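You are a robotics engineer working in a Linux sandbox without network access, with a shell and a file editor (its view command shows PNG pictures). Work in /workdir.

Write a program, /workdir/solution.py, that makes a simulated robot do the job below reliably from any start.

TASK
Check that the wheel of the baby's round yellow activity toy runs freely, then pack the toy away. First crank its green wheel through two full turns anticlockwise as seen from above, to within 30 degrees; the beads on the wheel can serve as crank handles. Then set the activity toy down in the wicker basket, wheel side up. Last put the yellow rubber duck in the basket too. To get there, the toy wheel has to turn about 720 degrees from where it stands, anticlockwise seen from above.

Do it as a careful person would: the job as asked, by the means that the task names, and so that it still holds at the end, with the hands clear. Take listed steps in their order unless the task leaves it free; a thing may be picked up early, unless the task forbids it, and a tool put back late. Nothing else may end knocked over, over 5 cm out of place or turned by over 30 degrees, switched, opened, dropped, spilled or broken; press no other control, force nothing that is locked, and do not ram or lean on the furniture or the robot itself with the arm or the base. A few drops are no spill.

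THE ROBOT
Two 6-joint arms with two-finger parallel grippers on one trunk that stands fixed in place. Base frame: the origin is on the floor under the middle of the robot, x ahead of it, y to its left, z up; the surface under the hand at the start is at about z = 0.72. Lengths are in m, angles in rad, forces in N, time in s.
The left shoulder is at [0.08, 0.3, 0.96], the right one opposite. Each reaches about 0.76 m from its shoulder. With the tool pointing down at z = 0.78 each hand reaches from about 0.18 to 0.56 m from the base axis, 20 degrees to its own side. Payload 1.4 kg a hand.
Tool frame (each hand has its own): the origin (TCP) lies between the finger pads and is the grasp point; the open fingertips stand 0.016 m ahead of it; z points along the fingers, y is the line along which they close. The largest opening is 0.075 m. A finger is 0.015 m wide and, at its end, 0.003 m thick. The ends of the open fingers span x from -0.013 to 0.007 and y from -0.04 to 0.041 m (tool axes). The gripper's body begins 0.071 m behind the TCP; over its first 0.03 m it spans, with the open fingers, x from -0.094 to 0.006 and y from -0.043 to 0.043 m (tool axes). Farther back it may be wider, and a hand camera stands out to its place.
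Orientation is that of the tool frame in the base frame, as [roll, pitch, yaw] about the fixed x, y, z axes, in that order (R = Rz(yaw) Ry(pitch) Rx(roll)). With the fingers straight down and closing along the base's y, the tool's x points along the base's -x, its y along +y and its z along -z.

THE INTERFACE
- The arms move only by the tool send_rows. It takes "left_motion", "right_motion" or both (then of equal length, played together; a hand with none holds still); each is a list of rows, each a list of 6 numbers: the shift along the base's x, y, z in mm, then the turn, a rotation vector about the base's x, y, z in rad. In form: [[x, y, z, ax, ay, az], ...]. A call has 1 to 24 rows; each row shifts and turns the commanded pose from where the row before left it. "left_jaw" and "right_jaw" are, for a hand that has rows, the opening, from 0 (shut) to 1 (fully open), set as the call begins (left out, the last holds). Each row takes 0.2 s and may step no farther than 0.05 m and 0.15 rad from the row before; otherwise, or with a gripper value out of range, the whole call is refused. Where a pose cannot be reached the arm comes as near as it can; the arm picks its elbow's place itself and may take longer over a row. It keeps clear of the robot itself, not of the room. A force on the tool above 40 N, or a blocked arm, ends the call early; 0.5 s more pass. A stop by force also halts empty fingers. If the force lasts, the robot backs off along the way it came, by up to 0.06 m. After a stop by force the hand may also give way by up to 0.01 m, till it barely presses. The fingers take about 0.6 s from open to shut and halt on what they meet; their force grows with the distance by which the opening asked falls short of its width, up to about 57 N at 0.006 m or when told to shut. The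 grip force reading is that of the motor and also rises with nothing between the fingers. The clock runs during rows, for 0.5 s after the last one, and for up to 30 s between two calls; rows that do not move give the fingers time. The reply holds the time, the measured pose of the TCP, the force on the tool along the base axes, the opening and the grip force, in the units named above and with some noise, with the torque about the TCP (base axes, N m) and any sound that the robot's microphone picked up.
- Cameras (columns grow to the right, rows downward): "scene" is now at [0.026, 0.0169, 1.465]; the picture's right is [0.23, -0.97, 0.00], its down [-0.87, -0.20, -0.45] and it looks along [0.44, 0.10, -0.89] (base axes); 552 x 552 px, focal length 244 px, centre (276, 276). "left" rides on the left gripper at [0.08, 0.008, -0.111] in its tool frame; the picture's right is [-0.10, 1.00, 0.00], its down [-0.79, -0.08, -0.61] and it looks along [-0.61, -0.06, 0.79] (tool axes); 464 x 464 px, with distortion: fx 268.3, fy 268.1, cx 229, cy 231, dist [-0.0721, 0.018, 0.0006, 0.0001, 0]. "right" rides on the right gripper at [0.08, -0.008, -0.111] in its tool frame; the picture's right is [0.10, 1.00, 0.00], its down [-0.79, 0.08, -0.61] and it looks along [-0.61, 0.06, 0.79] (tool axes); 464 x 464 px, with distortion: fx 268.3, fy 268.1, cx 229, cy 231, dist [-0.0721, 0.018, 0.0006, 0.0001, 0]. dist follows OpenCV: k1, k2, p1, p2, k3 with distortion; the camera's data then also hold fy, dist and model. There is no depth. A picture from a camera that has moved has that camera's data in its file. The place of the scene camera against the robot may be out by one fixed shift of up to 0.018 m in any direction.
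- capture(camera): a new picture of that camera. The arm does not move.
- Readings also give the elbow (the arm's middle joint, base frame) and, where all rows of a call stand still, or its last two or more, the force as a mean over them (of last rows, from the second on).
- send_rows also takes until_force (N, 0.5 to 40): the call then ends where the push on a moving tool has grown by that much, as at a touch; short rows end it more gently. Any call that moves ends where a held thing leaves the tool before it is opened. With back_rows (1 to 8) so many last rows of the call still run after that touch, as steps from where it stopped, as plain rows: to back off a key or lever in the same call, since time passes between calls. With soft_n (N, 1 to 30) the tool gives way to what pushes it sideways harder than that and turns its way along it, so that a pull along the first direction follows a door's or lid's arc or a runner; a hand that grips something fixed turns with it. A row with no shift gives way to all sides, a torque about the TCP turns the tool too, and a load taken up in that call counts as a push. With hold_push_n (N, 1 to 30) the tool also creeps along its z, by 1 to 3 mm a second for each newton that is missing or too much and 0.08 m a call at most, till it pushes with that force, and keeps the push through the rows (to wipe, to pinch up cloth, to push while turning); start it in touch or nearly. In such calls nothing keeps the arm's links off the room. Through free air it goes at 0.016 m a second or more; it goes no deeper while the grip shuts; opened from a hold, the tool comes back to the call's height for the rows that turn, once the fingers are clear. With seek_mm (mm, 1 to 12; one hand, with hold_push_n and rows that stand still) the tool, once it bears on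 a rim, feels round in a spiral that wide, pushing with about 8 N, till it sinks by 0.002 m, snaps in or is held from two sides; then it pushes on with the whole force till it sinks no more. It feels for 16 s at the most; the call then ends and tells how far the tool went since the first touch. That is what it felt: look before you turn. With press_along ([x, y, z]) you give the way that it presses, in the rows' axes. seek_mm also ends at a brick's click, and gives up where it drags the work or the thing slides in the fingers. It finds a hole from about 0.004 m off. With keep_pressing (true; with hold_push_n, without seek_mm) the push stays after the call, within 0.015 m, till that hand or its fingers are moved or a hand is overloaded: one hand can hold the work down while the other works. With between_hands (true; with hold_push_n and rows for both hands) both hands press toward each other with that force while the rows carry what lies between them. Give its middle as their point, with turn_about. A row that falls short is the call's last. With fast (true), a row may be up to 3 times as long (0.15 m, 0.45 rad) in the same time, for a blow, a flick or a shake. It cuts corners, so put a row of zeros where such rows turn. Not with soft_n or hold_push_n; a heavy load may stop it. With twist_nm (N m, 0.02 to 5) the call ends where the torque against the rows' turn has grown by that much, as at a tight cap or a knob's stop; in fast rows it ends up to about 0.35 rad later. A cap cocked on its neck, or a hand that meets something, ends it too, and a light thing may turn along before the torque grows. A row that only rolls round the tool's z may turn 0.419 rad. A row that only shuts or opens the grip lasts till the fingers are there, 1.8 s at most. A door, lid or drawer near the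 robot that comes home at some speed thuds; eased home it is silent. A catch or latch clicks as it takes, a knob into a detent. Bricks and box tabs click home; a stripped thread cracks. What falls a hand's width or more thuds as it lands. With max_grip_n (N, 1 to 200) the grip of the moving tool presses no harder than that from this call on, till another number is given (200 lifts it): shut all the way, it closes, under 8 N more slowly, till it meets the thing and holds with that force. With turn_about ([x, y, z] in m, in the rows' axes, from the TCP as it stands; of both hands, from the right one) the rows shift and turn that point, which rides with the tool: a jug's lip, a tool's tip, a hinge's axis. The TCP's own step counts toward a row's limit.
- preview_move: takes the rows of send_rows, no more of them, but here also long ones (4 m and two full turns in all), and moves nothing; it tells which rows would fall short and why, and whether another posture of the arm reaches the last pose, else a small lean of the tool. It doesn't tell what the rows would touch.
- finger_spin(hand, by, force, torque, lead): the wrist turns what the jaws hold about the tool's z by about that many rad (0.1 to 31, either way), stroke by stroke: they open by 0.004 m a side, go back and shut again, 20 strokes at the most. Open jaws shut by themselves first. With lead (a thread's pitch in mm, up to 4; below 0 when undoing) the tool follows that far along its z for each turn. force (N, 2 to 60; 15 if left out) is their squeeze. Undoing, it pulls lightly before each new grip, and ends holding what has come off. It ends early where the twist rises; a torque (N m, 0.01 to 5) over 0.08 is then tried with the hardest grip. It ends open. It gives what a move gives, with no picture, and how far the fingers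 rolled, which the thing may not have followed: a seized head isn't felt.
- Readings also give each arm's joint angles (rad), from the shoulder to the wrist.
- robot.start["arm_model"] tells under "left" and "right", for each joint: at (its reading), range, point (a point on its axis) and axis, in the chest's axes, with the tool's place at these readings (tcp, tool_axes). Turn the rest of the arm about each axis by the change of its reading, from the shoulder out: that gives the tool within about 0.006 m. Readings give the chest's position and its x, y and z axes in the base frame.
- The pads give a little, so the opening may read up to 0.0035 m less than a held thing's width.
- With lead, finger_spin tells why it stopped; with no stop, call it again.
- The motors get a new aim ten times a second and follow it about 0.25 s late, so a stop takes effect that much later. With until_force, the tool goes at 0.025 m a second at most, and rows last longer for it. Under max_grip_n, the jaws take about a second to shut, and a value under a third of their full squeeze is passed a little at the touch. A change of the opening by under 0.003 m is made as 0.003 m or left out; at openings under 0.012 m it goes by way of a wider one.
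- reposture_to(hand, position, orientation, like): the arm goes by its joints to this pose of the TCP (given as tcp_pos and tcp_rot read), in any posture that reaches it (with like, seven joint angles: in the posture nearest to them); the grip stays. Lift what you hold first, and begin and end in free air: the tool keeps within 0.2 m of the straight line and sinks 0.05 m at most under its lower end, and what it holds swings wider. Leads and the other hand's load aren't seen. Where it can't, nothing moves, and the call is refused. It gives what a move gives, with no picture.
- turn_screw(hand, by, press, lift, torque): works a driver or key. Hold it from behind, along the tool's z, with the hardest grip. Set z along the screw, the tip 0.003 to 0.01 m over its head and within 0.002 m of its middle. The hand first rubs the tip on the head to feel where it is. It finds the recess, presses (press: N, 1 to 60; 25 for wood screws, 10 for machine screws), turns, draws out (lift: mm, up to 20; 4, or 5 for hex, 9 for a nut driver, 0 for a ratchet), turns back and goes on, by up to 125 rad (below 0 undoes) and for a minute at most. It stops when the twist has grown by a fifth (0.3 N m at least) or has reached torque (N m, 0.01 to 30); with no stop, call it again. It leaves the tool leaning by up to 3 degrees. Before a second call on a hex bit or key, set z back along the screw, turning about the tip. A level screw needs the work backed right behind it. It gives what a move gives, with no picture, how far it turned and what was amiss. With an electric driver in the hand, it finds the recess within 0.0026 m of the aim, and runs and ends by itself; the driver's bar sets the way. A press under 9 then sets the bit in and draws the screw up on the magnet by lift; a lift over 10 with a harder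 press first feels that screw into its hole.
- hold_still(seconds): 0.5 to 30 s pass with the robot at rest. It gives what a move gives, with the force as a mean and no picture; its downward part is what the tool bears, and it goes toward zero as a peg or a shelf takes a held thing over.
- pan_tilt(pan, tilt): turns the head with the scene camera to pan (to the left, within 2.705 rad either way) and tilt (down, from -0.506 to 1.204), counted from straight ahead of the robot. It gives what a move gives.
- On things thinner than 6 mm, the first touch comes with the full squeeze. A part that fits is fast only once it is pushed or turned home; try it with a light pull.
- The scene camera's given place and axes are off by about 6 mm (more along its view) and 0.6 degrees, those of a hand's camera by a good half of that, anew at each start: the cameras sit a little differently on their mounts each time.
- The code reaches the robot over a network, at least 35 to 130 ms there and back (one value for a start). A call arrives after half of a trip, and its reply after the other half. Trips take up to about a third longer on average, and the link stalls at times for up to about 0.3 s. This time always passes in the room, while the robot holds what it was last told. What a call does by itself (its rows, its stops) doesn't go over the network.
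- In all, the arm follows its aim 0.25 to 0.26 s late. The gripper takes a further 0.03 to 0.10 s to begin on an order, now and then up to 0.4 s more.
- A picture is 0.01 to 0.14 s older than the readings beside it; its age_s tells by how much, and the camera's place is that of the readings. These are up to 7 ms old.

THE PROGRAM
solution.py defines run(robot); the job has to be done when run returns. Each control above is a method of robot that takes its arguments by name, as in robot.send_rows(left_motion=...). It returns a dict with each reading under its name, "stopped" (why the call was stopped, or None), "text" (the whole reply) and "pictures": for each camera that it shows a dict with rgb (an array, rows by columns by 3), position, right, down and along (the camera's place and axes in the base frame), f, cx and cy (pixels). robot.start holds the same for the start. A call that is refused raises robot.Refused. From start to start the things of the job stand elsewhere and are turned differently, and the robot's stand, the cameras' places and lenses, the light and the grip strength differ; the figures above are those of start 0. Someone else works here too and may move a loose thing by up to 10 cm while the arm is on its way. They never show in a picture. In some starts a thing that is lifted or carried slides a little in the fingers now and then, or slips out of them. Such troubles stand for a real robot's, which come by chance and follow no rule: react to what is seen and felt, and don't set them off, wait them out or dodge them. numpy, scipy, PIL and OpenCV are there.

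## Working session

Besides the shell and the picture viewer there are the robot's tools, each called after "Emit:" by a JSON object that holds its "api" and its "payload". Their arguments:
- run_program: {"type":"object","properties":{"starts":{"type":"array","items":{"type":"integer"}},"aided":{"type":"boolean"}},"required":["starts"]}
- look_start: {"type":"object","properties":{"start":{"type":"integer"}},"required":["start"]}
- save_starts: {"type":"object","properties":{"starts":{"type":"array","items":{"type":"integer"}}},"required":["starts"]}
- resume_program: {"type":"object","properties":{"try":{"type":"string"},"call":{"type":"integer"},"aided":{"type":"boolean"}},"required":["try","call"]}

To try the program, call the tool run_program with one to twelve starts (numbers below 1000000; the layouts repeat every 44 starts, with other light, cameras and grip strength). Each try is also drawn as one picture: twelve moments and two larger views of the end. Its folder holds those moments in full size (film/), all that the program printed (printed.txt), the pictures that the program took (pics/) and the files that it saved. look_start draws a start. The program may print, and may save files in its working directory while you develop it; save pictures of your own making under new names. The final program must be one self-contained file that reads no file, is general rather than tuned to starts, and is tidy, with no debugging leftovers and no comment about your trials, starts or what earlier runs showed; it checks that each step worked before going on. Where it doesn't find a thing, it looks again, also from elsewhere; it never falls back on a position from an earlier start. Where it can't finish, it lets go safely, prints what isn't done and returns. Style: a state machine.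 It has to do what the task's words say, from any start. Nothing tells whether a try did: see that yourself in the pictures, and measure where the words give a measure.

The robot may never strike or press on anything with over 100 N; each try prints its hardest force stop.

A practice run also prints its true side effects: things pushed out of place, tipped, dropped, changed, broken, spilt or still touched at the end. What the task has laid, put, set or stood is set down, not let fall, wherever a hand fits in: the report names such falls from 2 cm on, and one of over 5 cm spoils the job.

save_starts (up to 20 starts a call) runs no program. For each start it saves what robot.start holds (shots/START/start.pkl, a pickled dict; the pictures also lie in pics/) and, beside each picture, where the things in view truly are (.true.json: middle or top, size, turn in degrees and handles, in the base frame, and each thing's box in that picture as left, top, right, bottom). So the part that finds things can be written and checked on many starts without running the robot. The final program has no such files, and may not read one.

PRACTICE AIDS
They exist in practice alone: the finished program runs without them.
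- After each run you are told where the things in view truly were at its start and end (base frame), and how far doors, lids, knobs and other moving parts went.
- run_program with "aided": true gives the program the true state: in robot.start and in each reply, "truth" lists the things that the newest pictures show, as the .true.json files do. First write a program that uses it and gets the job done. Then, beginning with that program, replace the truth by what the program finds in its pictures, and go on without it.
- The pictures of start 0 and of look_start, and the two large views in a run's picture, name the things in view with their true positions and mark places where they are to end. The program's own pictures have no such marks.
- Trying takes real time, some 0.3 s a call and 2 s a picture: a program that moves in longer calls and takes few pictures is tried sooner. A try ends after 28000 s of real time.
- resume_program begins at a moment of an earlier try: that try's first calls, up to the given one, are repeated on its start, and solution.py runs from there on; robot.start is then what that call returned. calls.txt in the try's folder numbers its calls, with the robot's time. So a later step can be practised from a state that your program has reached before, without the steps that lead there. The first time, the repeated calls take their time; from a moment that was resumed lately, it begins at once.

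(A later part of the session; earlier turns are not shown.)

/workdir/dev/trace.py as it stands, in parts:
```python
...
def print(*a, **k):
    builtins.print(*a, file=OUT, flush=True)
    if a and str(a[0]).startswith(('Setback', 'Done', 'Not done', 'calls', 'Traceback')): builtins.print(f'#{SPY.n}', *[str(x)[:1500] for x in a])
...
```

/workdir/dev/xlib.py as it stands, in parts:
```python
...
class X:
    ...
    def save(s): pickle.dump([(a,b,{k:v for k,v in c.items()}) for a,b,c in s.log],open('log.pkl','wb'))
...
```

Emit:
{"api": "run_program", "payload": {"starts": [34,35,36,37,38,39,40,41,42,43]}}

```text
start 34: the program ran to its end; ended at 296 s after 241 calls; force stops 0; side effects: none; picture: runs/033_start34/film.png
truly, at the start (base frame, m): toy wheel middle [0.391, 0.046, 0.759], turned to 0.0 degrees (shut 0.0, open 180.0); baby activity toy middle [0.391, 0.044, 0.736], turned -180.0 degrees; wicker basket top [0.468, 0.303, 0.728], turned -5.0 degrees; rubber duck middle [0.71, -0.17, 0.758], turned 97.0 degrees; wicker basket middle [0.468, 0.303, 0.785], turned -5.0 degrees; toy car middle [0.4, -0.32, 0.751], turned -90.0 degrees; left toy key middle [0.436, 0.082, 0.754], slid to -0.0 (shut 0.0, open 0.003); screwdriver middle [0.73, -0.468, 0.731], turned 84.0 degrees; screwdriver middle [0.768, 0.451, 0.733], turned 42.0 degrees
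truly, at the end (base frame, m): toy wheel middle [0.422, 0.313, 0.767], turned to 725.5 degrees (shut 0.0, open 180.0); baby activity toy middle [0.422, 0.311, 0.744], turned -179.0 degrees; wicker basket top [0.468, 0.303, 0.728], turned -5.0 degrees; rubber duck middle [0.568, 0.323, 0.766], turned 147.0 degrees; wicker basket middle [0.468, 0.303, 0.785], turned -5.0 degrees; right toy key middle [0.376, 0.349, 0.762], slid to -0.0 (shut 0.0, open 0.003); cabinet top panel middle [0.384, -0.815, 0.74], turned -94.0 degrees; toy car middle [0.4, -0.32, 0.751], turned -90.0 degrees; left toy key middle [0.466, 0.35, 0.762], slid to -0.0 (shut 0.0, open 0.003)
truly, parts that move: toy wheel turns from 0 (shut) to 180 (open) degrees: 0 at the start, -0.2 to 726.1 on the way, 725.5 at the end; left toy key slides from 0 (shut) to 3 (open) mm: -0 at the start, -0 to -0 on the way, -0 at the end; right toy key slides from 0 (shut) to 3 (open) mm: -0 at the start, -0 to -0 on the way, -0 at the end; left teal door pivot pin slides from 0 (shut) to 8 (open) mm: -0 at the start, -0 to -0 on the way, -0 at the end; right orange cabinet door turns from 0 (shut) to 150 (open) degrees: 0 at the start, 0 to 0 on the way, 0 at the end; left orange cabinet door turns from 0 (shut) to 150 (open) degrees: 0 at the start, 0 to 0 on the way, 0 at the end; right orange door handle screw turns from 0 (shut) to 720 (open) degrees: 0 at the start, 0 to 0 on the way, 0 at the end
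Done: the wheel turned 726 degrees; the toy and the duck are in the basket.

start 35: the program ran to its end; ended at 383 s after 318 calls; force stops 0; side effects: none; picture: runs/033_start35/film.png
truly, at the start (base frame, m): toy wheel middle [0.473, -0.04, 0.759], turned to 0.0 degrees (shut 0.0, open 180.0); baby activity toy middle [0.472, -0.038, 0.736], turned 18.0 degrees; wicker basket top [0.415, 0.252, 0.728], turned -2.0 degrees; rubber duck middle [0.633, -0.316, 0.758], turned 7.0 degrees; wicker basket middle [0.415, 0.252, 0.785], turned -2.0 degrees; toy car middle [0.35, -0.37, 0.751], turned -90.0 degrees; left toy key middle [0.441, -0.088, 0.754], slid to -0.0 (shut 0.0, open 0.003); right toy key middle [0.527, -0.06, 0.754], slid to -0.0 (shut 0.0, open 0.003); screwdriver middle [0.68, -0.518, 0.731], turned 84.0 degrees; screwdriver middle [0.718, 0.401, 0.733], turned 42.0 degrees; left pink door handle screw middle [0.69, 0.562, 0.806], turned to -0.0 degrees (shut 0.0, open 720.0)
truly, at the end (base frame, m): toy wheel middle [0.471, 0.258, 0.767], turned to 717.7 degrees (shut 0.0, open 180.0); baby activity toy middle [0.469, 0.258, 0.744], turned 90.0 degrees; wicker basket top [0.415, 0.252, 0.728], turned -2.0 degrees; rubber duck middle [0.323, 0.286, 0.766], turned 94.0 degrees; wicker basket middle [0.415, 0.252, 0.785], turned -2.0 degrees; toy car middle [0.35, -0.37, 0.751], turned -90.0 degrees; cabinet top panel middle [0.334, -0.865, 0.74], turned -94.0 degrees
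truly, parts that move: toy wheel turns from 0 (shut) to 180 (open) degrees: 0 at the start, 0 to 720.1 on the way, 717.7 at the end; left toy key slides from 0 (shut) to 3 (open) mm: -0 at the start, -0 to -0 on the way, -0 at the end; right toy key slides from 0 (shut) to 3 (open) mm: -0 at the start, -0 to -0 on the way, -0 at the end; left pink door handle screw turns from 0 (shut) to 720 (open) degrees: -0 at the start, -0 to -0 on the way, -0 at the end; right pink door pivot pin slides from 0 (shut) to 8 (open) mm: -0 at the start, -0 to -0 on the way, -0 at the end; left teal door pivot pin slides from 0 (shut) to 8 (open) mm: -0 at the start, -0 to -0 on the way, -0 at the end; left teal door handle screw turns from 0 (shut) to 720 (open) degrees: -0 at the start, -0 to -0 on the way, -0 at the end; left pink door pivot pin slides from 0 (shut) to 8 (open) mm: -0 at the start, -0 to -0 on the way, -0 at the end
Setback: the rubber duck slipped out of the left hand
Done: the wheel turned 718 degrees; the toy and the duck are in the basket.

start 36: the program ran to its end; ended at 317 s after 273 calls; force stops 0; side effects: none; picture: runs/033_start36/film.png
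truly, at the start (base frame, m): toy wheel middle [0.439, -0.075, 0.759], turned to 0.0 degrees (shut 0.0, open 180.0); baby activity toy middle [0.44, -0.073, 0.736], turned -41.0 degrees; wicker basket top [0.442, 0.229, 0.728], turned -176.0 degrees; rubber duck middle [0.543, -0.261, 0.758], turned -11.0 degrees; wicker basket middle [0.442, 0.229, 0.785], turned -176.0 degrees; toy car middle [0.35, -0.42, 0.751], turned -90.0 degrees; right toy key middle [0.449, -0.131, 0.754], slid to -0.0 (shut 0.0, open 0.003); left toy key middle [0.381, -0.072, 0.754], slid to -0.0 (shut 0.0, open 0.003); screwdriver middle [0.718, 0.351, 0.733], turned 42.0 degrees; screwdriver middle [0.68, -0.568, 0.731], turned 84.0 degrees; loose right pink cabinet door middle [0.692, 0.627, 0.855], turned 132.0 degrees
truly, at the end (base frame, m): toy wheel middle [0.495, 0.237, 0.767], turned to 723.4 degrees (shut 0.0, open 180.0); baby activity toy middle [0.495, 0.239, 0.744], turned 0.0 degrees; wicker basket top [0.442, 0.229, 0.728], turned -176.0 degrees; rubber duck middle [0.348, 0.25, 0.766], turned 79.0 degrees; wicker basket middle [0.442, 0.229, 0.785], turned -176.0 degrees; toy car middle [0.35, -0.42, 0.751], turned -90.0 degrees
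truly, parts that move: toy wheel turns from 0 (shut) to 180 (open) degrees: 0 at the start, 0 to 724.1 on the way, 723.4 at the end; right toy key slides from 0 (shut) to 3 (open) mm: -0 at the start, -0 to -0 on the way, -0 at the end; left toy key slides from 0 (shut) to 3 (open) mm: -0 at the start, -0 to -0 on the way, -0 at the end; left teal door pivot pin slides from 0 (shut) to 8 (open) mm: -0 at the start, -0 to -0 on the way, -0 at the end; left pink door pivot pin slides from 0 (shut) to 8 (open) mm: -0 at the start, -0 to -0 on the way, -0 at the end; left teal door handle screw turns from 0 (shut) to 720 (open) degrees: -0 at the start, -0 to -0 on the way, -0 at the end; right orange cabinet door turns from 0 (shut) to 150 (open) degrees: 0 at the start, 0 to 0 on the way, 0 at the end
Done: the wheel turned 724 degrees; the toy and the duck are in the basket.

start 37: the program ran to its end; ended at 245 s after 197 calls; force stops 0; side effects: none; picture: runs/033_start37/film.png
truly, at the start (base frame, m): toy wheel middle [0.339, -0.324, 0.759], turned to 0.0 degrees (shut 0.0, open 180.0); baby activity toy middle [0.341, -0.325, 0.736], turned -113.0 degrees; wicker basket top [0.484, -0.081, 0.728], turned -49.0 degrees; wicker basket middle [0.484, -0.081, 0.785], turned -49.0 degrees; left toy key middle [0.324, -0.269, 0.754], slid to -0.0 (shut 0.0, open 0.003); right toy key middle [0.288, -0.352, 0.754], slid to -0.0 (shut 0.0, open 0.003); microfibre cloth middle [0.696, -0.456, 0.726], its own corners [[0.649, -0.354, 0.723], [0.568, -0.465, 0.732], [0.76, -0.422, 0.728], [0.824, -0.444, 0.724]], 62% lying open
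truly, at the end (base frame, m): toy wheel middle [0.449, -0.056, 0.767], turned to 710.6 degrees (shut 0.0, open 180.0); baby activity toy middle [0.45, -0.057, 0.744], turned -140.0 degrees; wicker basket top [0.484, -0.081, 0.728], turned -49.0 degrees; rubber duck middle [0.533, -0.177, 0.766], turned -106.0 degrees; wicker basket middle [0.484, -0.081, 0.785], turned -49.0 degrees; screwdriver middle [0.114, -0.777, 0.731], turned 39.0 degrees; right orange cabinet door middle [0.46, -0.834, 0.928], turned to 0.0 degrees (shut 0.0, open 150.0)
truly, parts that move: toy wheel turns from 0 (shut) to 180 (open) degrees: 0 at the start, -0.1 to 713 on the way, 710.6 at the end; left toy key slides from 0 (shut) to 3 (open) mm: -0 at the start, -0 to -0 on the way, -0 at the end; right toy key slides from 0 (shut) to 3 (open) mm: -0 at the start, -0 to -0 on the way, -0 at the end; right orange cabinet door turns from 0 (shut) to 150 (open) degrees: 0 at the start, 0 to 0 on the way, 0 at the end; left teal door pivot pin slides from 0 (shut) to 8 (open) mm: -0 at the start, -0 to -0 on the way, -0 at the end; left orange cabinet door turns from 0 (shut) to 150 (open) degrees: 0 at the start, 0 to 0 on the way, 0 at the end; left pink door pivot pin slides from 0 (shut) to 8 (open) mm: -0 at the start, -0 to -0 on the way, -0 at the end
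Done: the wheel turned 711 degrees; the toy and the duck are in the basket.

start 38: the program ran to its end; ended at 314 s after 257 calls; force stops 0; side effects: none; picture: runs/033_start38/film.png
truly, at the start (base frame, m): toy wheel middle [0.29, -0.094, 0.759], turned to 0.0 degrees (shut 0.0, open 180.0); baby activity toy middle [0.288, -0.094, 0.736], turned 79.0 degrees; wicker basket top [0.419, 0.227, 0.728], turned 83.0 degrees; rubber duck middle [0.56, -0.442, 0.758], turned -135.0 degrees; wicker basket middle [0.419, 0.227, 0.785], turned 83.0 degrees; toy car middle [0.35, -0.42, 0.751], turned -90.0 degrees; left toy key middle [0.317, -0.146, 0.754], slid to -0.0 (shut 0.0, open 0.003); right toy key middle [0.334, -0.057, 0.754], slid to -0.0 (shut 0.0, open 0.003); screwdriver middle [0.718, 0.351, 0.733], turned 42.0 degrees; screwdriver middle [0.68, -0.568, 0.731], turned 84.0 degrees; loose right pink cabinet door middle [0.692, 0.627, 0.855], turned 132.0 degrees
truly, at the end (base frame, m): toy wheel middle [0.415, 0.178, 0.767], turned to 710.6 degrees (shut 0.0, open 180.0); baby activity toy middle [0.413, 0.178, 0.744], turned 94.0 degrees; wicker basket top [0.419, 0.227, 0.728], turned 83.0 degrees; rubber duck middle [0.397, 0.319, 0.766], turned 157.0 degrees; wicker basket middle [0.419, 0.227, 0.785], turned 83.0 degrees; toy car middle [0.35, -0.42, 0.751], turned -90.0 degrees
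truly, parts that move: toy wheel turns from 0 (shut) to 180 (open) degrees: 0 at the start, -0.1 to 711.9 on the way, 710.6 at the end; left toy key slides from 0 (shut) to 3 (open) mm: -0 at the start, -0 to -0 on the way, -0 at the end; right toy key slides from 0 (shut) to 3 (open) mm: -0 at the start, -0 to -0 on the way, -0 at the end; right orange cabinet door turns from 0 (shut) to 150 (open) degrees: 0 at the start, 0 to 0 on the way, 0 at the end
Setback: the rubber duck slipped out of the left hand
Done: the wheel turned 711 degrees; the toy and the duck are in the basket.

start 39: the program ran to its end; ended at 377 s after 331 calls; force stops 0; side effects: none; picture: runs/033_start39/film.png
truly, at the start (base frame, m): toy wheel middle [0.418, -0.106, 0.759], turned to 0.0 degrees (shut 0.0, open 180.0); baby activity toy middle [0.418, -0.108, 0.736], turned 178.0 degrees; wicker basket top [0.429, 0.266, 0.728], turned -33.0 degrees; rubber duck middle [0.593, -0.341, 0.758], turned -144.0 degrees; wicker basket middle [0.429, 0.266, 0.785], turned -33.0 degrees; toy car middle [0.4, -0.37, 0.751], turned -90.0 degrees; right toy key middle [0.374, -0.069, 0.754], slid to -0.0 (shut 0.0, open 0.003); left toy key middle [0.464, -0.071, 0.754], slid to -0.0 (shut 0.0, open 0.003); screwdriver middle [0.73, -0.518, 0.731], turned 84.0 degrees; screwdriver middle [0.768, 0.401, 0.733], turned 42.0 degrees
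truly, at the end (base frame, m): toy wheel middle [0.473, 0.239, 0.767], turned to 720.4 degrees (shut 0.0, open 180.0); baby activity toy middle [0.473, 0.237, 0.744], turned 164.0 degrees; wicker basket top [0.429, 0.266, 0.728], turned -33.0 degrees; rubber duck middle [0.342, 0.303, 0.766], turned -170.0 degrees; wicker basket middle [0.429, 0.266, 0.785], turned -33.0 degrees; toy car middle [0.4, -0.37, 0.751], turned -90.0 degrees; right toy key middle [0.44, 0.287, 0.762], slid to -0.0 (shut 0.0, open 0.003)
truly, parts that move: toy wheel turns from 0 (shut) to 180 (open) degrees: 0 at the start, -0.1 to 721.3 on the way, 720.4 at the end; right toy key slides from 0 (shut) to 3 (open) mm: -0 at the start, -0 to -0 on the way, -0 at the end; left toy key slides from 0 (shut) to 3 (open) mm: -0 at the start, -0 to -0 on the way, -0 at the end; right pink door pivot pin slides from 0 (shut) to 8 (open) mm: -0 at the start, -0 to -0 on the way, -0 at the end; right orange cabinet door turns from 0 (shut) to 150 (open) degrees: 0 at the start, 0 to 0 on the way, 0 at the end; left teal door pivot pin slides from 0 (shut) to 8 (open) mm: -0 at the start, -0 to -0 on the way, -0 at the end; left teal door handle screw turns from 0 (shut) to 720 (open) degrees: -0 at the start, -0 to -0 on the way, -0 at the end
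Done: the wheel turned 721 degrees; the toy and the duck are in the basket.

start 40: the program ran to its end; ended at 316 s after 265 calls; force stops 0; side effects: none; picture: runs/033_start40/film.png
truly, at the start (base frame, m): toy wheel middle [0.393, 0.035, 0.759], turned to 0.0 degrees (shut 0.0, open 180.0); baby activity toy middle [0.395, 0.035, 0.736], turned -98.0 degrees; wicker basket top [0.446, 0.332, 0.728], turned 162.0 degrees; rubber duck middle [0.602, -0.199, 0.758], turned -149.0 degrees; wicker basket middle [0.446, 0.332, 0.785], turned 162.0 degrees; toy car middle [0.4, -0.32, 0.751], turned -90.0 degrees; left toy key middle [0.364, 0.085, 0.754], slid to -0.0 (shut 0.0, open 0.003); right toy key middle [0.351, -0.004, 0.754], slid to -0.0 (shut 0.0, open 0.003); screwdriver middle [0.73, -0.468, 0.731], turned 84.0 degrees; screwdriver middle [0.768, 0.451, 0.733], turned 42.0 degrees
truly, at the end (base frame, m): toy wheel middle [0.403, 0.347, 0.767], turned to 722.6 degrees (shut 0.0, open 180.0); baby activity toy middle [0.405, 0.347, 0.744], turned -108.0 degrees; wicker basket top [0.446, 0.332, 0.728], turned 162.0 degrees; rubber duck middle [0.531, 0.259, 0.766], turned 113.0 degrees; wicker basket middle [0.446, 0.332, 0.785], turned 162.0 degrees; left toy key middle [0.383, 0.401, 0.762], slid to -0.0 (shut 0.0, open 0.003); right toy key middle [0.355, 0.316, 0.762], slid to -0.0 (shut 0.0, open 0.003); toy car middle [0.4, -0.32, 0.751], turned -90.0 degrees; cabinet top panel middle [0.384, -0.815, 0.74], turned -94.0 degrees
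truly, parts that move: toy wheel turns from 0 (shut) to 180 (open) degrees: 0 at the start, -0.1 to 724.8 on the way, 722.6 at the end; left toy key slides from 0 (shut) to 3 (open) mm: -0 at the start, -0 to -0 on the way, -0 at the end; right toy key slides from 0 (shut) to 3 (open) mm: -0 at the start, -0 to -0 on the way, -0 at the end; left teal door pivot pin slides from 0 (shut) to 8 (open) mm: -0 at the start, -0 to -0 on the way, -0 at the end; left teal door handle screw turns from 0 (shut) to 720 (open) degrees: -0 at the start, -0 to -0 on the way, -0 at the end; left pink door pivot pin slides from 0 (shut) to 8 (open) mm: -0 at the start, -0 to -0 on the way, -0 at the end; left pink door handle screw turns from 0 (shut) to 720 (open) degrees: -0 at the start, -0 to -0 on the way, -0 at the end
Done: the wheel turned 723 degrees; the toy and the duck are in the basket.

start 41: the program ran to its end; ended at 507 s after 411 calls; force stops 0; side effects: none; picture: runs/033_start41/film.png
truly, at the start (base frame, m): toy wheel middle [0.287, -0.064, 0.759], turned to 0.0 degrees (shut 0.0, open 180.0); baby activity toy middle [0.285, -0.064, 0.736], turned 91.0 degrees; wicker basket top [0.45, 0.24, 0.728], turned -176.0 degrees; rubber duck middle [0.451, -0.242, 0.758], turned -87.0 degrees; wicker basket middle [0.45, 0.24, 0.785], turned -176.0 degrees; toy car middle [0.35, -0.37, 0.751], turned -90.0 degrees; left toy key middle [0.324, -0.108, 0.754], slid to -0.0 (shut 0.0, open 0.003); right toy key middle [0.322, -0.018, 0.754], slid to -0.0 (shut 0.0, open 0.003); screwdriver middle [0.68, -0.518, 0.731], turned 84.0 degrees; screwdriver middle [0.718, 0.401, 0.733], turned 42.0 degrees; left pink door handle screw middle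 [0.69, 0.562, 0.806], turned to -0.0 degrees (shut 0.0, open 720.0)
truly, at the end (base frame, m): toy wheel middle [0.399, 0.233, 0.767], turned to 716.0 degrees (shut 0.0, open 180.0); baby activity toy middle [0.397, 0.233, 0.744], turned 99.0 degrees; wicker basket top [0.45, 0.24, 0.728], turned -176.0 degrees; rubber duck middle [0.544, 0.28, 0.766], turned 100.0 degrees; wicker basket middle [0.45, 0.24, 0.785], turned -176.0 degrees; toy car middle [0.35, -0.37, 0.751], turned -90.0 degrees; cabinet top panel middle [0.334, -0.865, 0.74], turned -94.0 degrees; right toy key middle [0.427, 0.283, 0.762], slid to -0.0 (shut 0.0, open 0.003)
truly, parts that move: toy wheel turns from 0 (shut) to 180 (open) degrees: 0 at the start, 0 to 717.8 on the way, 716 at the end; left toy key slides from 0 (shut) to 3 (open) mm: -0 at the start, -0 to -0 on the way, -0 at the end; right toy key slides from 0 (shut) to 3 (open) mm: -0 at the start, -0 to -0 on the way, -0 at the end; left pink door handle screw turns from 0 (shut) to 720 (open) degrees: -0 at the start, -0 to -0 on the way, -0 at the end; left teal door pivot pin slides from 0 (shut) to 8 (open) mm: -0 at the start, -0 to -0 on the way, -0 at the end
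Setback: the rubber duck slipped out of the right hand
Setback: the rubber duck slipped out of the left hand
Setback: the rubber duck slipped out of the left hand
Done: the wheel turned 716 degrees; the toy and the duck are in the basket.

start 42: the program ran to its end; ended at 367 s after 317 calls; force stops 0; side effects: none; picture: runs/033_start42/film.png
truly, at the start (base frame, m): toy wheel middle [0.424, -0.082, 0.759], turned to 0.0 degrees (shut 0.0, open 180.0); baby activity toy middle [0.422, -0.081, 0.736], turned 72.0 degrees; wicker basket top [0.369, 0.204, 0.728], turned 1.0 degrees; rubber duck middle [0.597, -0.165, 0.758], turned -73.0 degrees; wicker basket middle [0.369, 0.204, 0.785], turned 1.0 degrees; toy car middle [0.35, -0.37, 0.751], turned -90.0 degrees; left toy key middle [0.445, -0.135, 0.754], slid to -0.0 (shut 0.0, open 0.003); right toy key middle [0.472, -0.05, 0.754], slid to -0.0 (shut 0.0, open 0.003); screwdriver middle [0.68, -0.518, 0.731], turned 84.0 degrees; screwdriver middle [0.718, 0.401, 0.733], turned 42.0 degrees
truly, at the end (base frame, m): toy wheel middle [0.425, 0.201, 0.767], turned to 714.5 degrees (shut 0.0, open 180.0); baby activity toy middle [0.423, 0.201, 0.744], turned 99.0 degrees; wicker basket top [0.369, 0.204, 0.728], turned 1.0 degrees; rubber duck middle [0.277, 0.139, 0.766], turned -99.0 degrees; wicker basket middle [0.369, 0.204, 0.785], turned 1.0 degrees; toy car middle [0.35, -0.37, 0.751], turned -90.0 degrees; cabinet top panel middle [0.334, -0.865, 0.74], turned -94.0 degrees
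truly, parts that move: toy wheel turns from 0 (shut) to 180 (open) degrees: 0 at the start, -0.1 to 719.6 on the way, 714.5 at the end; left toy key slides from 0 (shut) to 3 (open) mm: -0 at the start, -0 to -0 on the way, -0 at the end; right toy key slides from 0 (shut) to 3 (open) mm: -0 at the start, -0 to -0 on the way, -0 at the end; right orange cabinet door turns from 0 (shut) to 150 (open) degrees: 0 at the start, 0 to 0 on the way, 0 at the end; left orange cabinet door turns from 0 (shut) to 150 (open) degrees: 0 at the start, 0 to 0 on the way, 0 at the end; right pink door pivot pin slides from 0 (shut) to 8 (open) mm: -0 at the start, -0 to -0 on the way, -0 at the end
Done: the wheel turned 715 degrees; the toy and the duck are in the basket.

start 43: the program ran to its end; ended at 421 s after 381 calls; force stops 0; side effects: none; picture: runs/033_start43/film.png
truly, at the start (base frame, m): toy wheel middle [0.463, -0.106, 0.759], turned to 0.0 degrees (shut 0.0, open 180.0); baby activity toy middle [0.465, -0.105, 0.736], turned -75.0 degrees; wicker basket top [0.417, 0.219, 0.728], turned 10.0 degrees; rubber duck middle [0.551, -0.414, 0.758], turned 166.0 degrees; wicker basket middle [0.417, 0.219, 0.785], turned 10.0 degrees; toy car middle [0.35, -0.42, 0.751], turned -90.0 degrees; right toy key middle [0.44, -0.159, 0.754], slid to -0.0 (shut 0.0, open 0.003); left toy key middle [0.416, -0.072, 0.754], slid to -0.0 (shut 0.0, open 0.003); screwdriver middle [0.718, 0.351, 0.733], turned 42.0 degrees; screwdriver middle [0.68, -0.568, 0.731], turned 84.0 degrees; loose right pink cabinet door middle [0.692, 0.627, 0.855], turned 132.0 degrees
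truly, at the end (base frame, m): toy wheel middle [0.369, 0.21, 0.767], turned to 719.4 degrees (shut 0.0, open 180.0); baby activity toy middle [0.371, 0.211, 0.744], turned -76.0 degrees; wicker basket top [0.417, 0.219, 0.728], turned 10.0 degrees; rubber duck middle [0.519, 0.197, 0.766], turned 173.0 degrees; wicker basket middle [0.417, 0.219, 0.785], turned 10.0 degrees; toy car middle [0.35, -0.42, 0.751], turned -90.0 degrees; left toy key middle [0.323, 0.246, 0.762], slid to -0.0 (shut 0.0, open 0.003)
truly, parts that move: toy wheel turns from 0 (shut) to 180 (open) degrees: 0 at the start, 0 to 719.8 on the way, 719.4 at the end; right toy key slides from 0 (shut) to 3 (open) mm: -0 at the start, -0 to -0 on the way, -0 at the end; left toy key slides from 0 (shut) to 3 (open) mm: -0 at the start, -0 to -0 on the way, -0 at the end; right pink door pivot pin slides from 0 (shut) to 8 (open) mm: -0 at the start, -0 to -0 on the way, -0 at the end; left pink door handle screw turns from 0 (shut) to 720 (open) degrees: -0 at the start, -0 to -0 on the way, -0 at the end
Setback: the activity toy slipped out of the right hand
Setback: the activity toy slipped out of the left hand
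Done: the wheel turned 719 degrees; the toy and the duck are in the basket.
```

```bash
cd /workdir && cmp solution.py runs/033_start43/solution.py && echo same; ls runs/033_start34/film | head -20; python3 - <<'EOF'
import glob, json, numpy as np
from PIL import Image, ImageDraw
def crop(path, size=250, half=62, at=None):
    j = json.load(open(path[:-4] + '.json'))
    R = np.array([j['right'], j['down'], j['along']]); p = R @ (np.array(at) - j['position'])
    u, v = p[0] / p[2] * j['f'] + j['cx'], p[1] / p[2] * j['f'] + j['cy']
    return Image.open(path).convert('RGB').crop((int(u - half), int(v - half), int(u + half), int(v + half))).resize((size, size), Image.LANCZOS)
B = {34: (.468, .303), 35: (.415, .252), 36: (.442, .229), 37: (.484, -.081), 38: (.419, .227), 39: (.429, .266), 40: (.446, .332), 41: (.45, .24), 42: (.369, .204), 43: (.417, .219)}
sheet = Image.new('RGB', (1250, 500))
for k, (s, b) in enumerate(B.items()):
    last = sorted(glob.glob(f'runs/033_start{s}/pics/*_scene.png'))[-1]
    im = crop(last, at=[*b, 0.78], half=72); ImageDraw.Draw(im).text((4, 4), str(s), fill='red')
    sheet.paste(im, (250 * (k % 5), 250 * (k // 5)))
sheet.save('view/final_ends.png')
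rows = [35, 38, 41, 43]
files = {s: sorted(glob.glob(f'runs/033_start{s}/pics/*_scene.png'))[4:] for s in rows}
w = max(len(f) for f in files.values())
sheet = Image.new('RGB', (180 * w, 180 * 4))
for r, s in enumerate(rows):
    for k, f in enumerate(files[s]):
        im = crop(f, 180, 115, [0.45, 0.02, 0.76]); ImageDraw.Draw(im).text((4, 4), f'{s} {f[-13:-10]}', fill='red')
        sheet.paste(im, (180 * k, 180 * r))
sheet.save('view/final_slips.png'); print(sheet.size)
EOF
```

```text
same
00_0s.png
01_16s.png
02_33s.png
03_57s.png
04_84s.png
05_110s.png
06_136s.png
07_163s.png
08_194s.png
09_235s.png
10_264s.png
11_296s.png
(1620, 720)
```

View /workdir/view/final_ends.png

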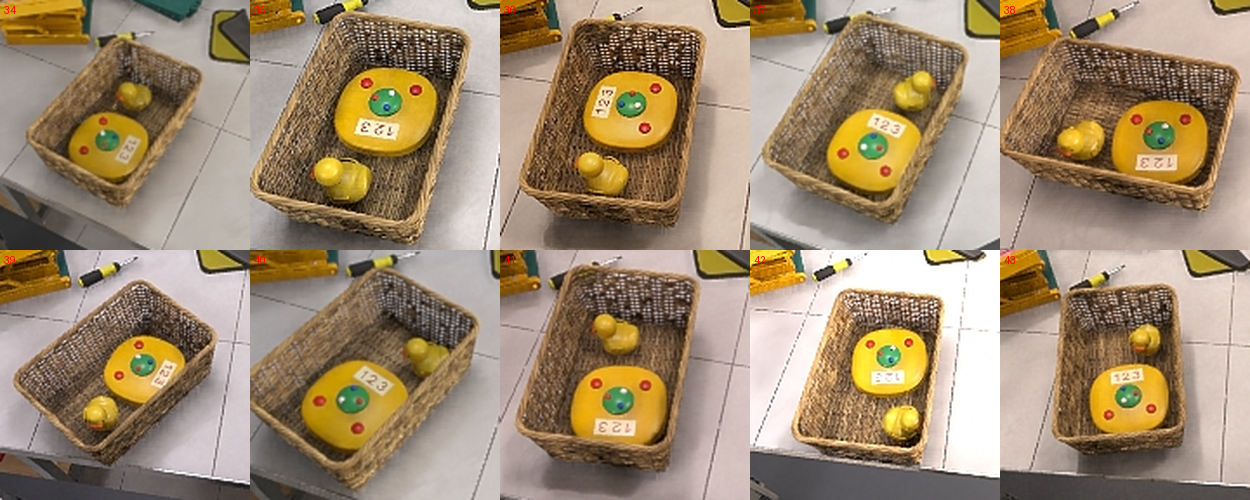

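View /workdir/view/final_slips.png

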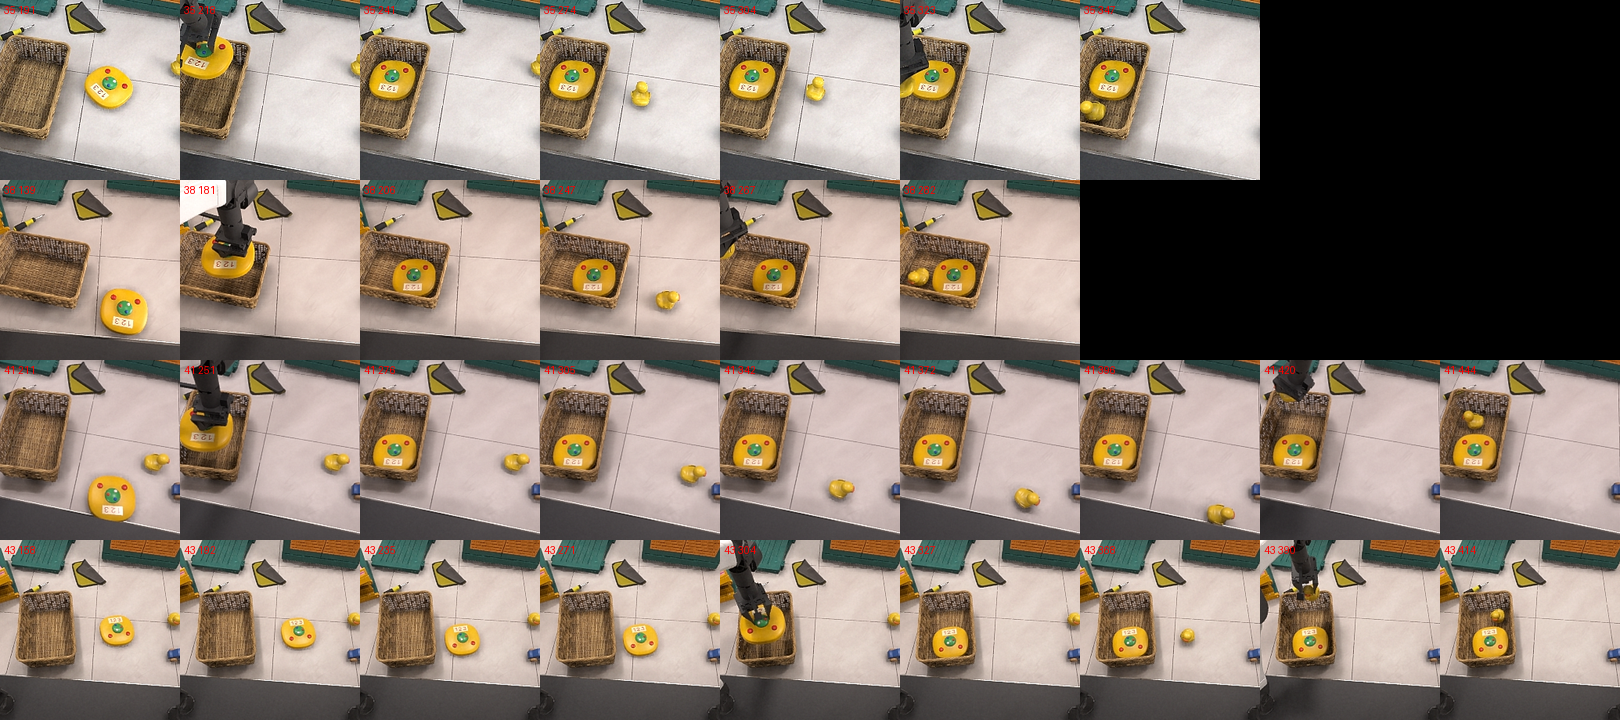

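```bash
cd /workdir && tail -42 runs/033_start38/calls.txt | tr '\n' ';'; echo; ls runs/033_start38/pics | grep png | tail -14 | tr '\n' ' '; cat runs/033_start38/printed.txt; python3 - <<'EOF'
import glob, json
for f in sorted(glob.glob('/workdir/runs/033_start38/pics/*_left.json'))[-8:]:
    j = json.load(open(f)); print(f[-13:], [round(x, 3) for x in j['position']])
EOF
echo; tail -42 runs/033_start36/calls.txt | tr '\n' ';'
```

```text
216 253.7 s send_rows;217 253.7 s capture;218 258.8 s preview_move;219 264.2 s send_rows;220 267.1 s send_rows;221 267.9 s reposture_to;222 269.1 s send_rows;223 269.2 s capture;224 270.6 s send_rows;225 270.7 s capture;226 271.9 s send_rows;227 272.0 s capture;228 272.8 s send_rows;229 272.9 s capture;230 274.7 s send_rows;231 276.5 s send_rows;232 276.6 s preview_move;233 282.0 s send_rows;234 285.8 s send_rows;235 285.9 s capture;236 287.1 s send_rows;237 288.1 s send_rows;238 289.0 s send_rows;239 290.0 s send_rows;240 291.0 s send_rows;241 291.9 s send_rows;242 292.8 s send_rows;243 293.5 s send_rows;244 294.7 s send_rows;245 296.4 s send_rows;246 296.5 s preview_move;247 302.1 s send_rows;248 303.0 s send_rows;249 303.1 s capture;250 303.4 s preview_move;251 307.5 s send_rows;252 307.6 s capture;253 308.2 s preview_move;254 308.9 s send_rows;255 309.0 s capture;256 309.7 s preview_move;257 313.8 s send_rows;
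217_right.png 220_right.png 222_right.png 224_right.png 243_right.png 247_scene.png 254_left.png 256_left.png 258_left.png 260_left.png 267_scene.png 282_scene.png 285_left.png 288_left.png Setback: the rubber duck slipped out of the left hand
Done: the wheel turned 711 degrees; the toy and the duck are in the basket.
180_left.json [0.437, 0.263, 1.054]
201_left.json [0.435, 0.266, 0.944]
254_left.json [0.297, -0.168, 0.973]
256_left.json [0.296, -0.176, 0.936]
258_left.json [0.294, -0.18, 0.912]
260_left.json [0.291, -0.181, 0.906]
285_left.json [0.246, 0.274, 1.097]
288_left.json [0.262, 0.27, 1.097]

232 266.7 s send_rows;233 267.5 s send_rows;234 267.6 s capture;235 268.6 s send_rows;236 268.6 s capture;237 269.4 s send_rows;238 269.5 s capture;239 271.3 s send_rows;240 273.1 s send_rows;241 273.2 s preview_move;242 278.6 s send_rows;243 281.5 s send_rows;244 281.6 s capture;245 282.8 s send_rows;246 283.8 s send_rows;247 284.7 s send_rows;248 285.7 s send_rows;249 286.6 s send_rows;250 287.6 s send_rows;251 288.4 s send_rows;252 289.1 s send_rows;253 289.9 s send_rows;254 290.6 s send_rows;255 291.4 s send_rows;256 292.1 s send_rows;257 292.9 s send_rows;258 293.6 s send_rows;259 294.4 s send_rows;260 295.2 s send_rows;261 295.9 s send_rows;262 296.9 s send_rows;263 298.4 s send_rows;264 298.5 s capture;265 299.1 s preview_move;266 304.5 s send_rows;267 306.5 s send_rows;268 306.5 s capture;269 306.8 s preview_move;270 311.0 s send_rows;271 311.0 s capture;272 312.9 s preview_move;273 317.0 s send_rows;
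```

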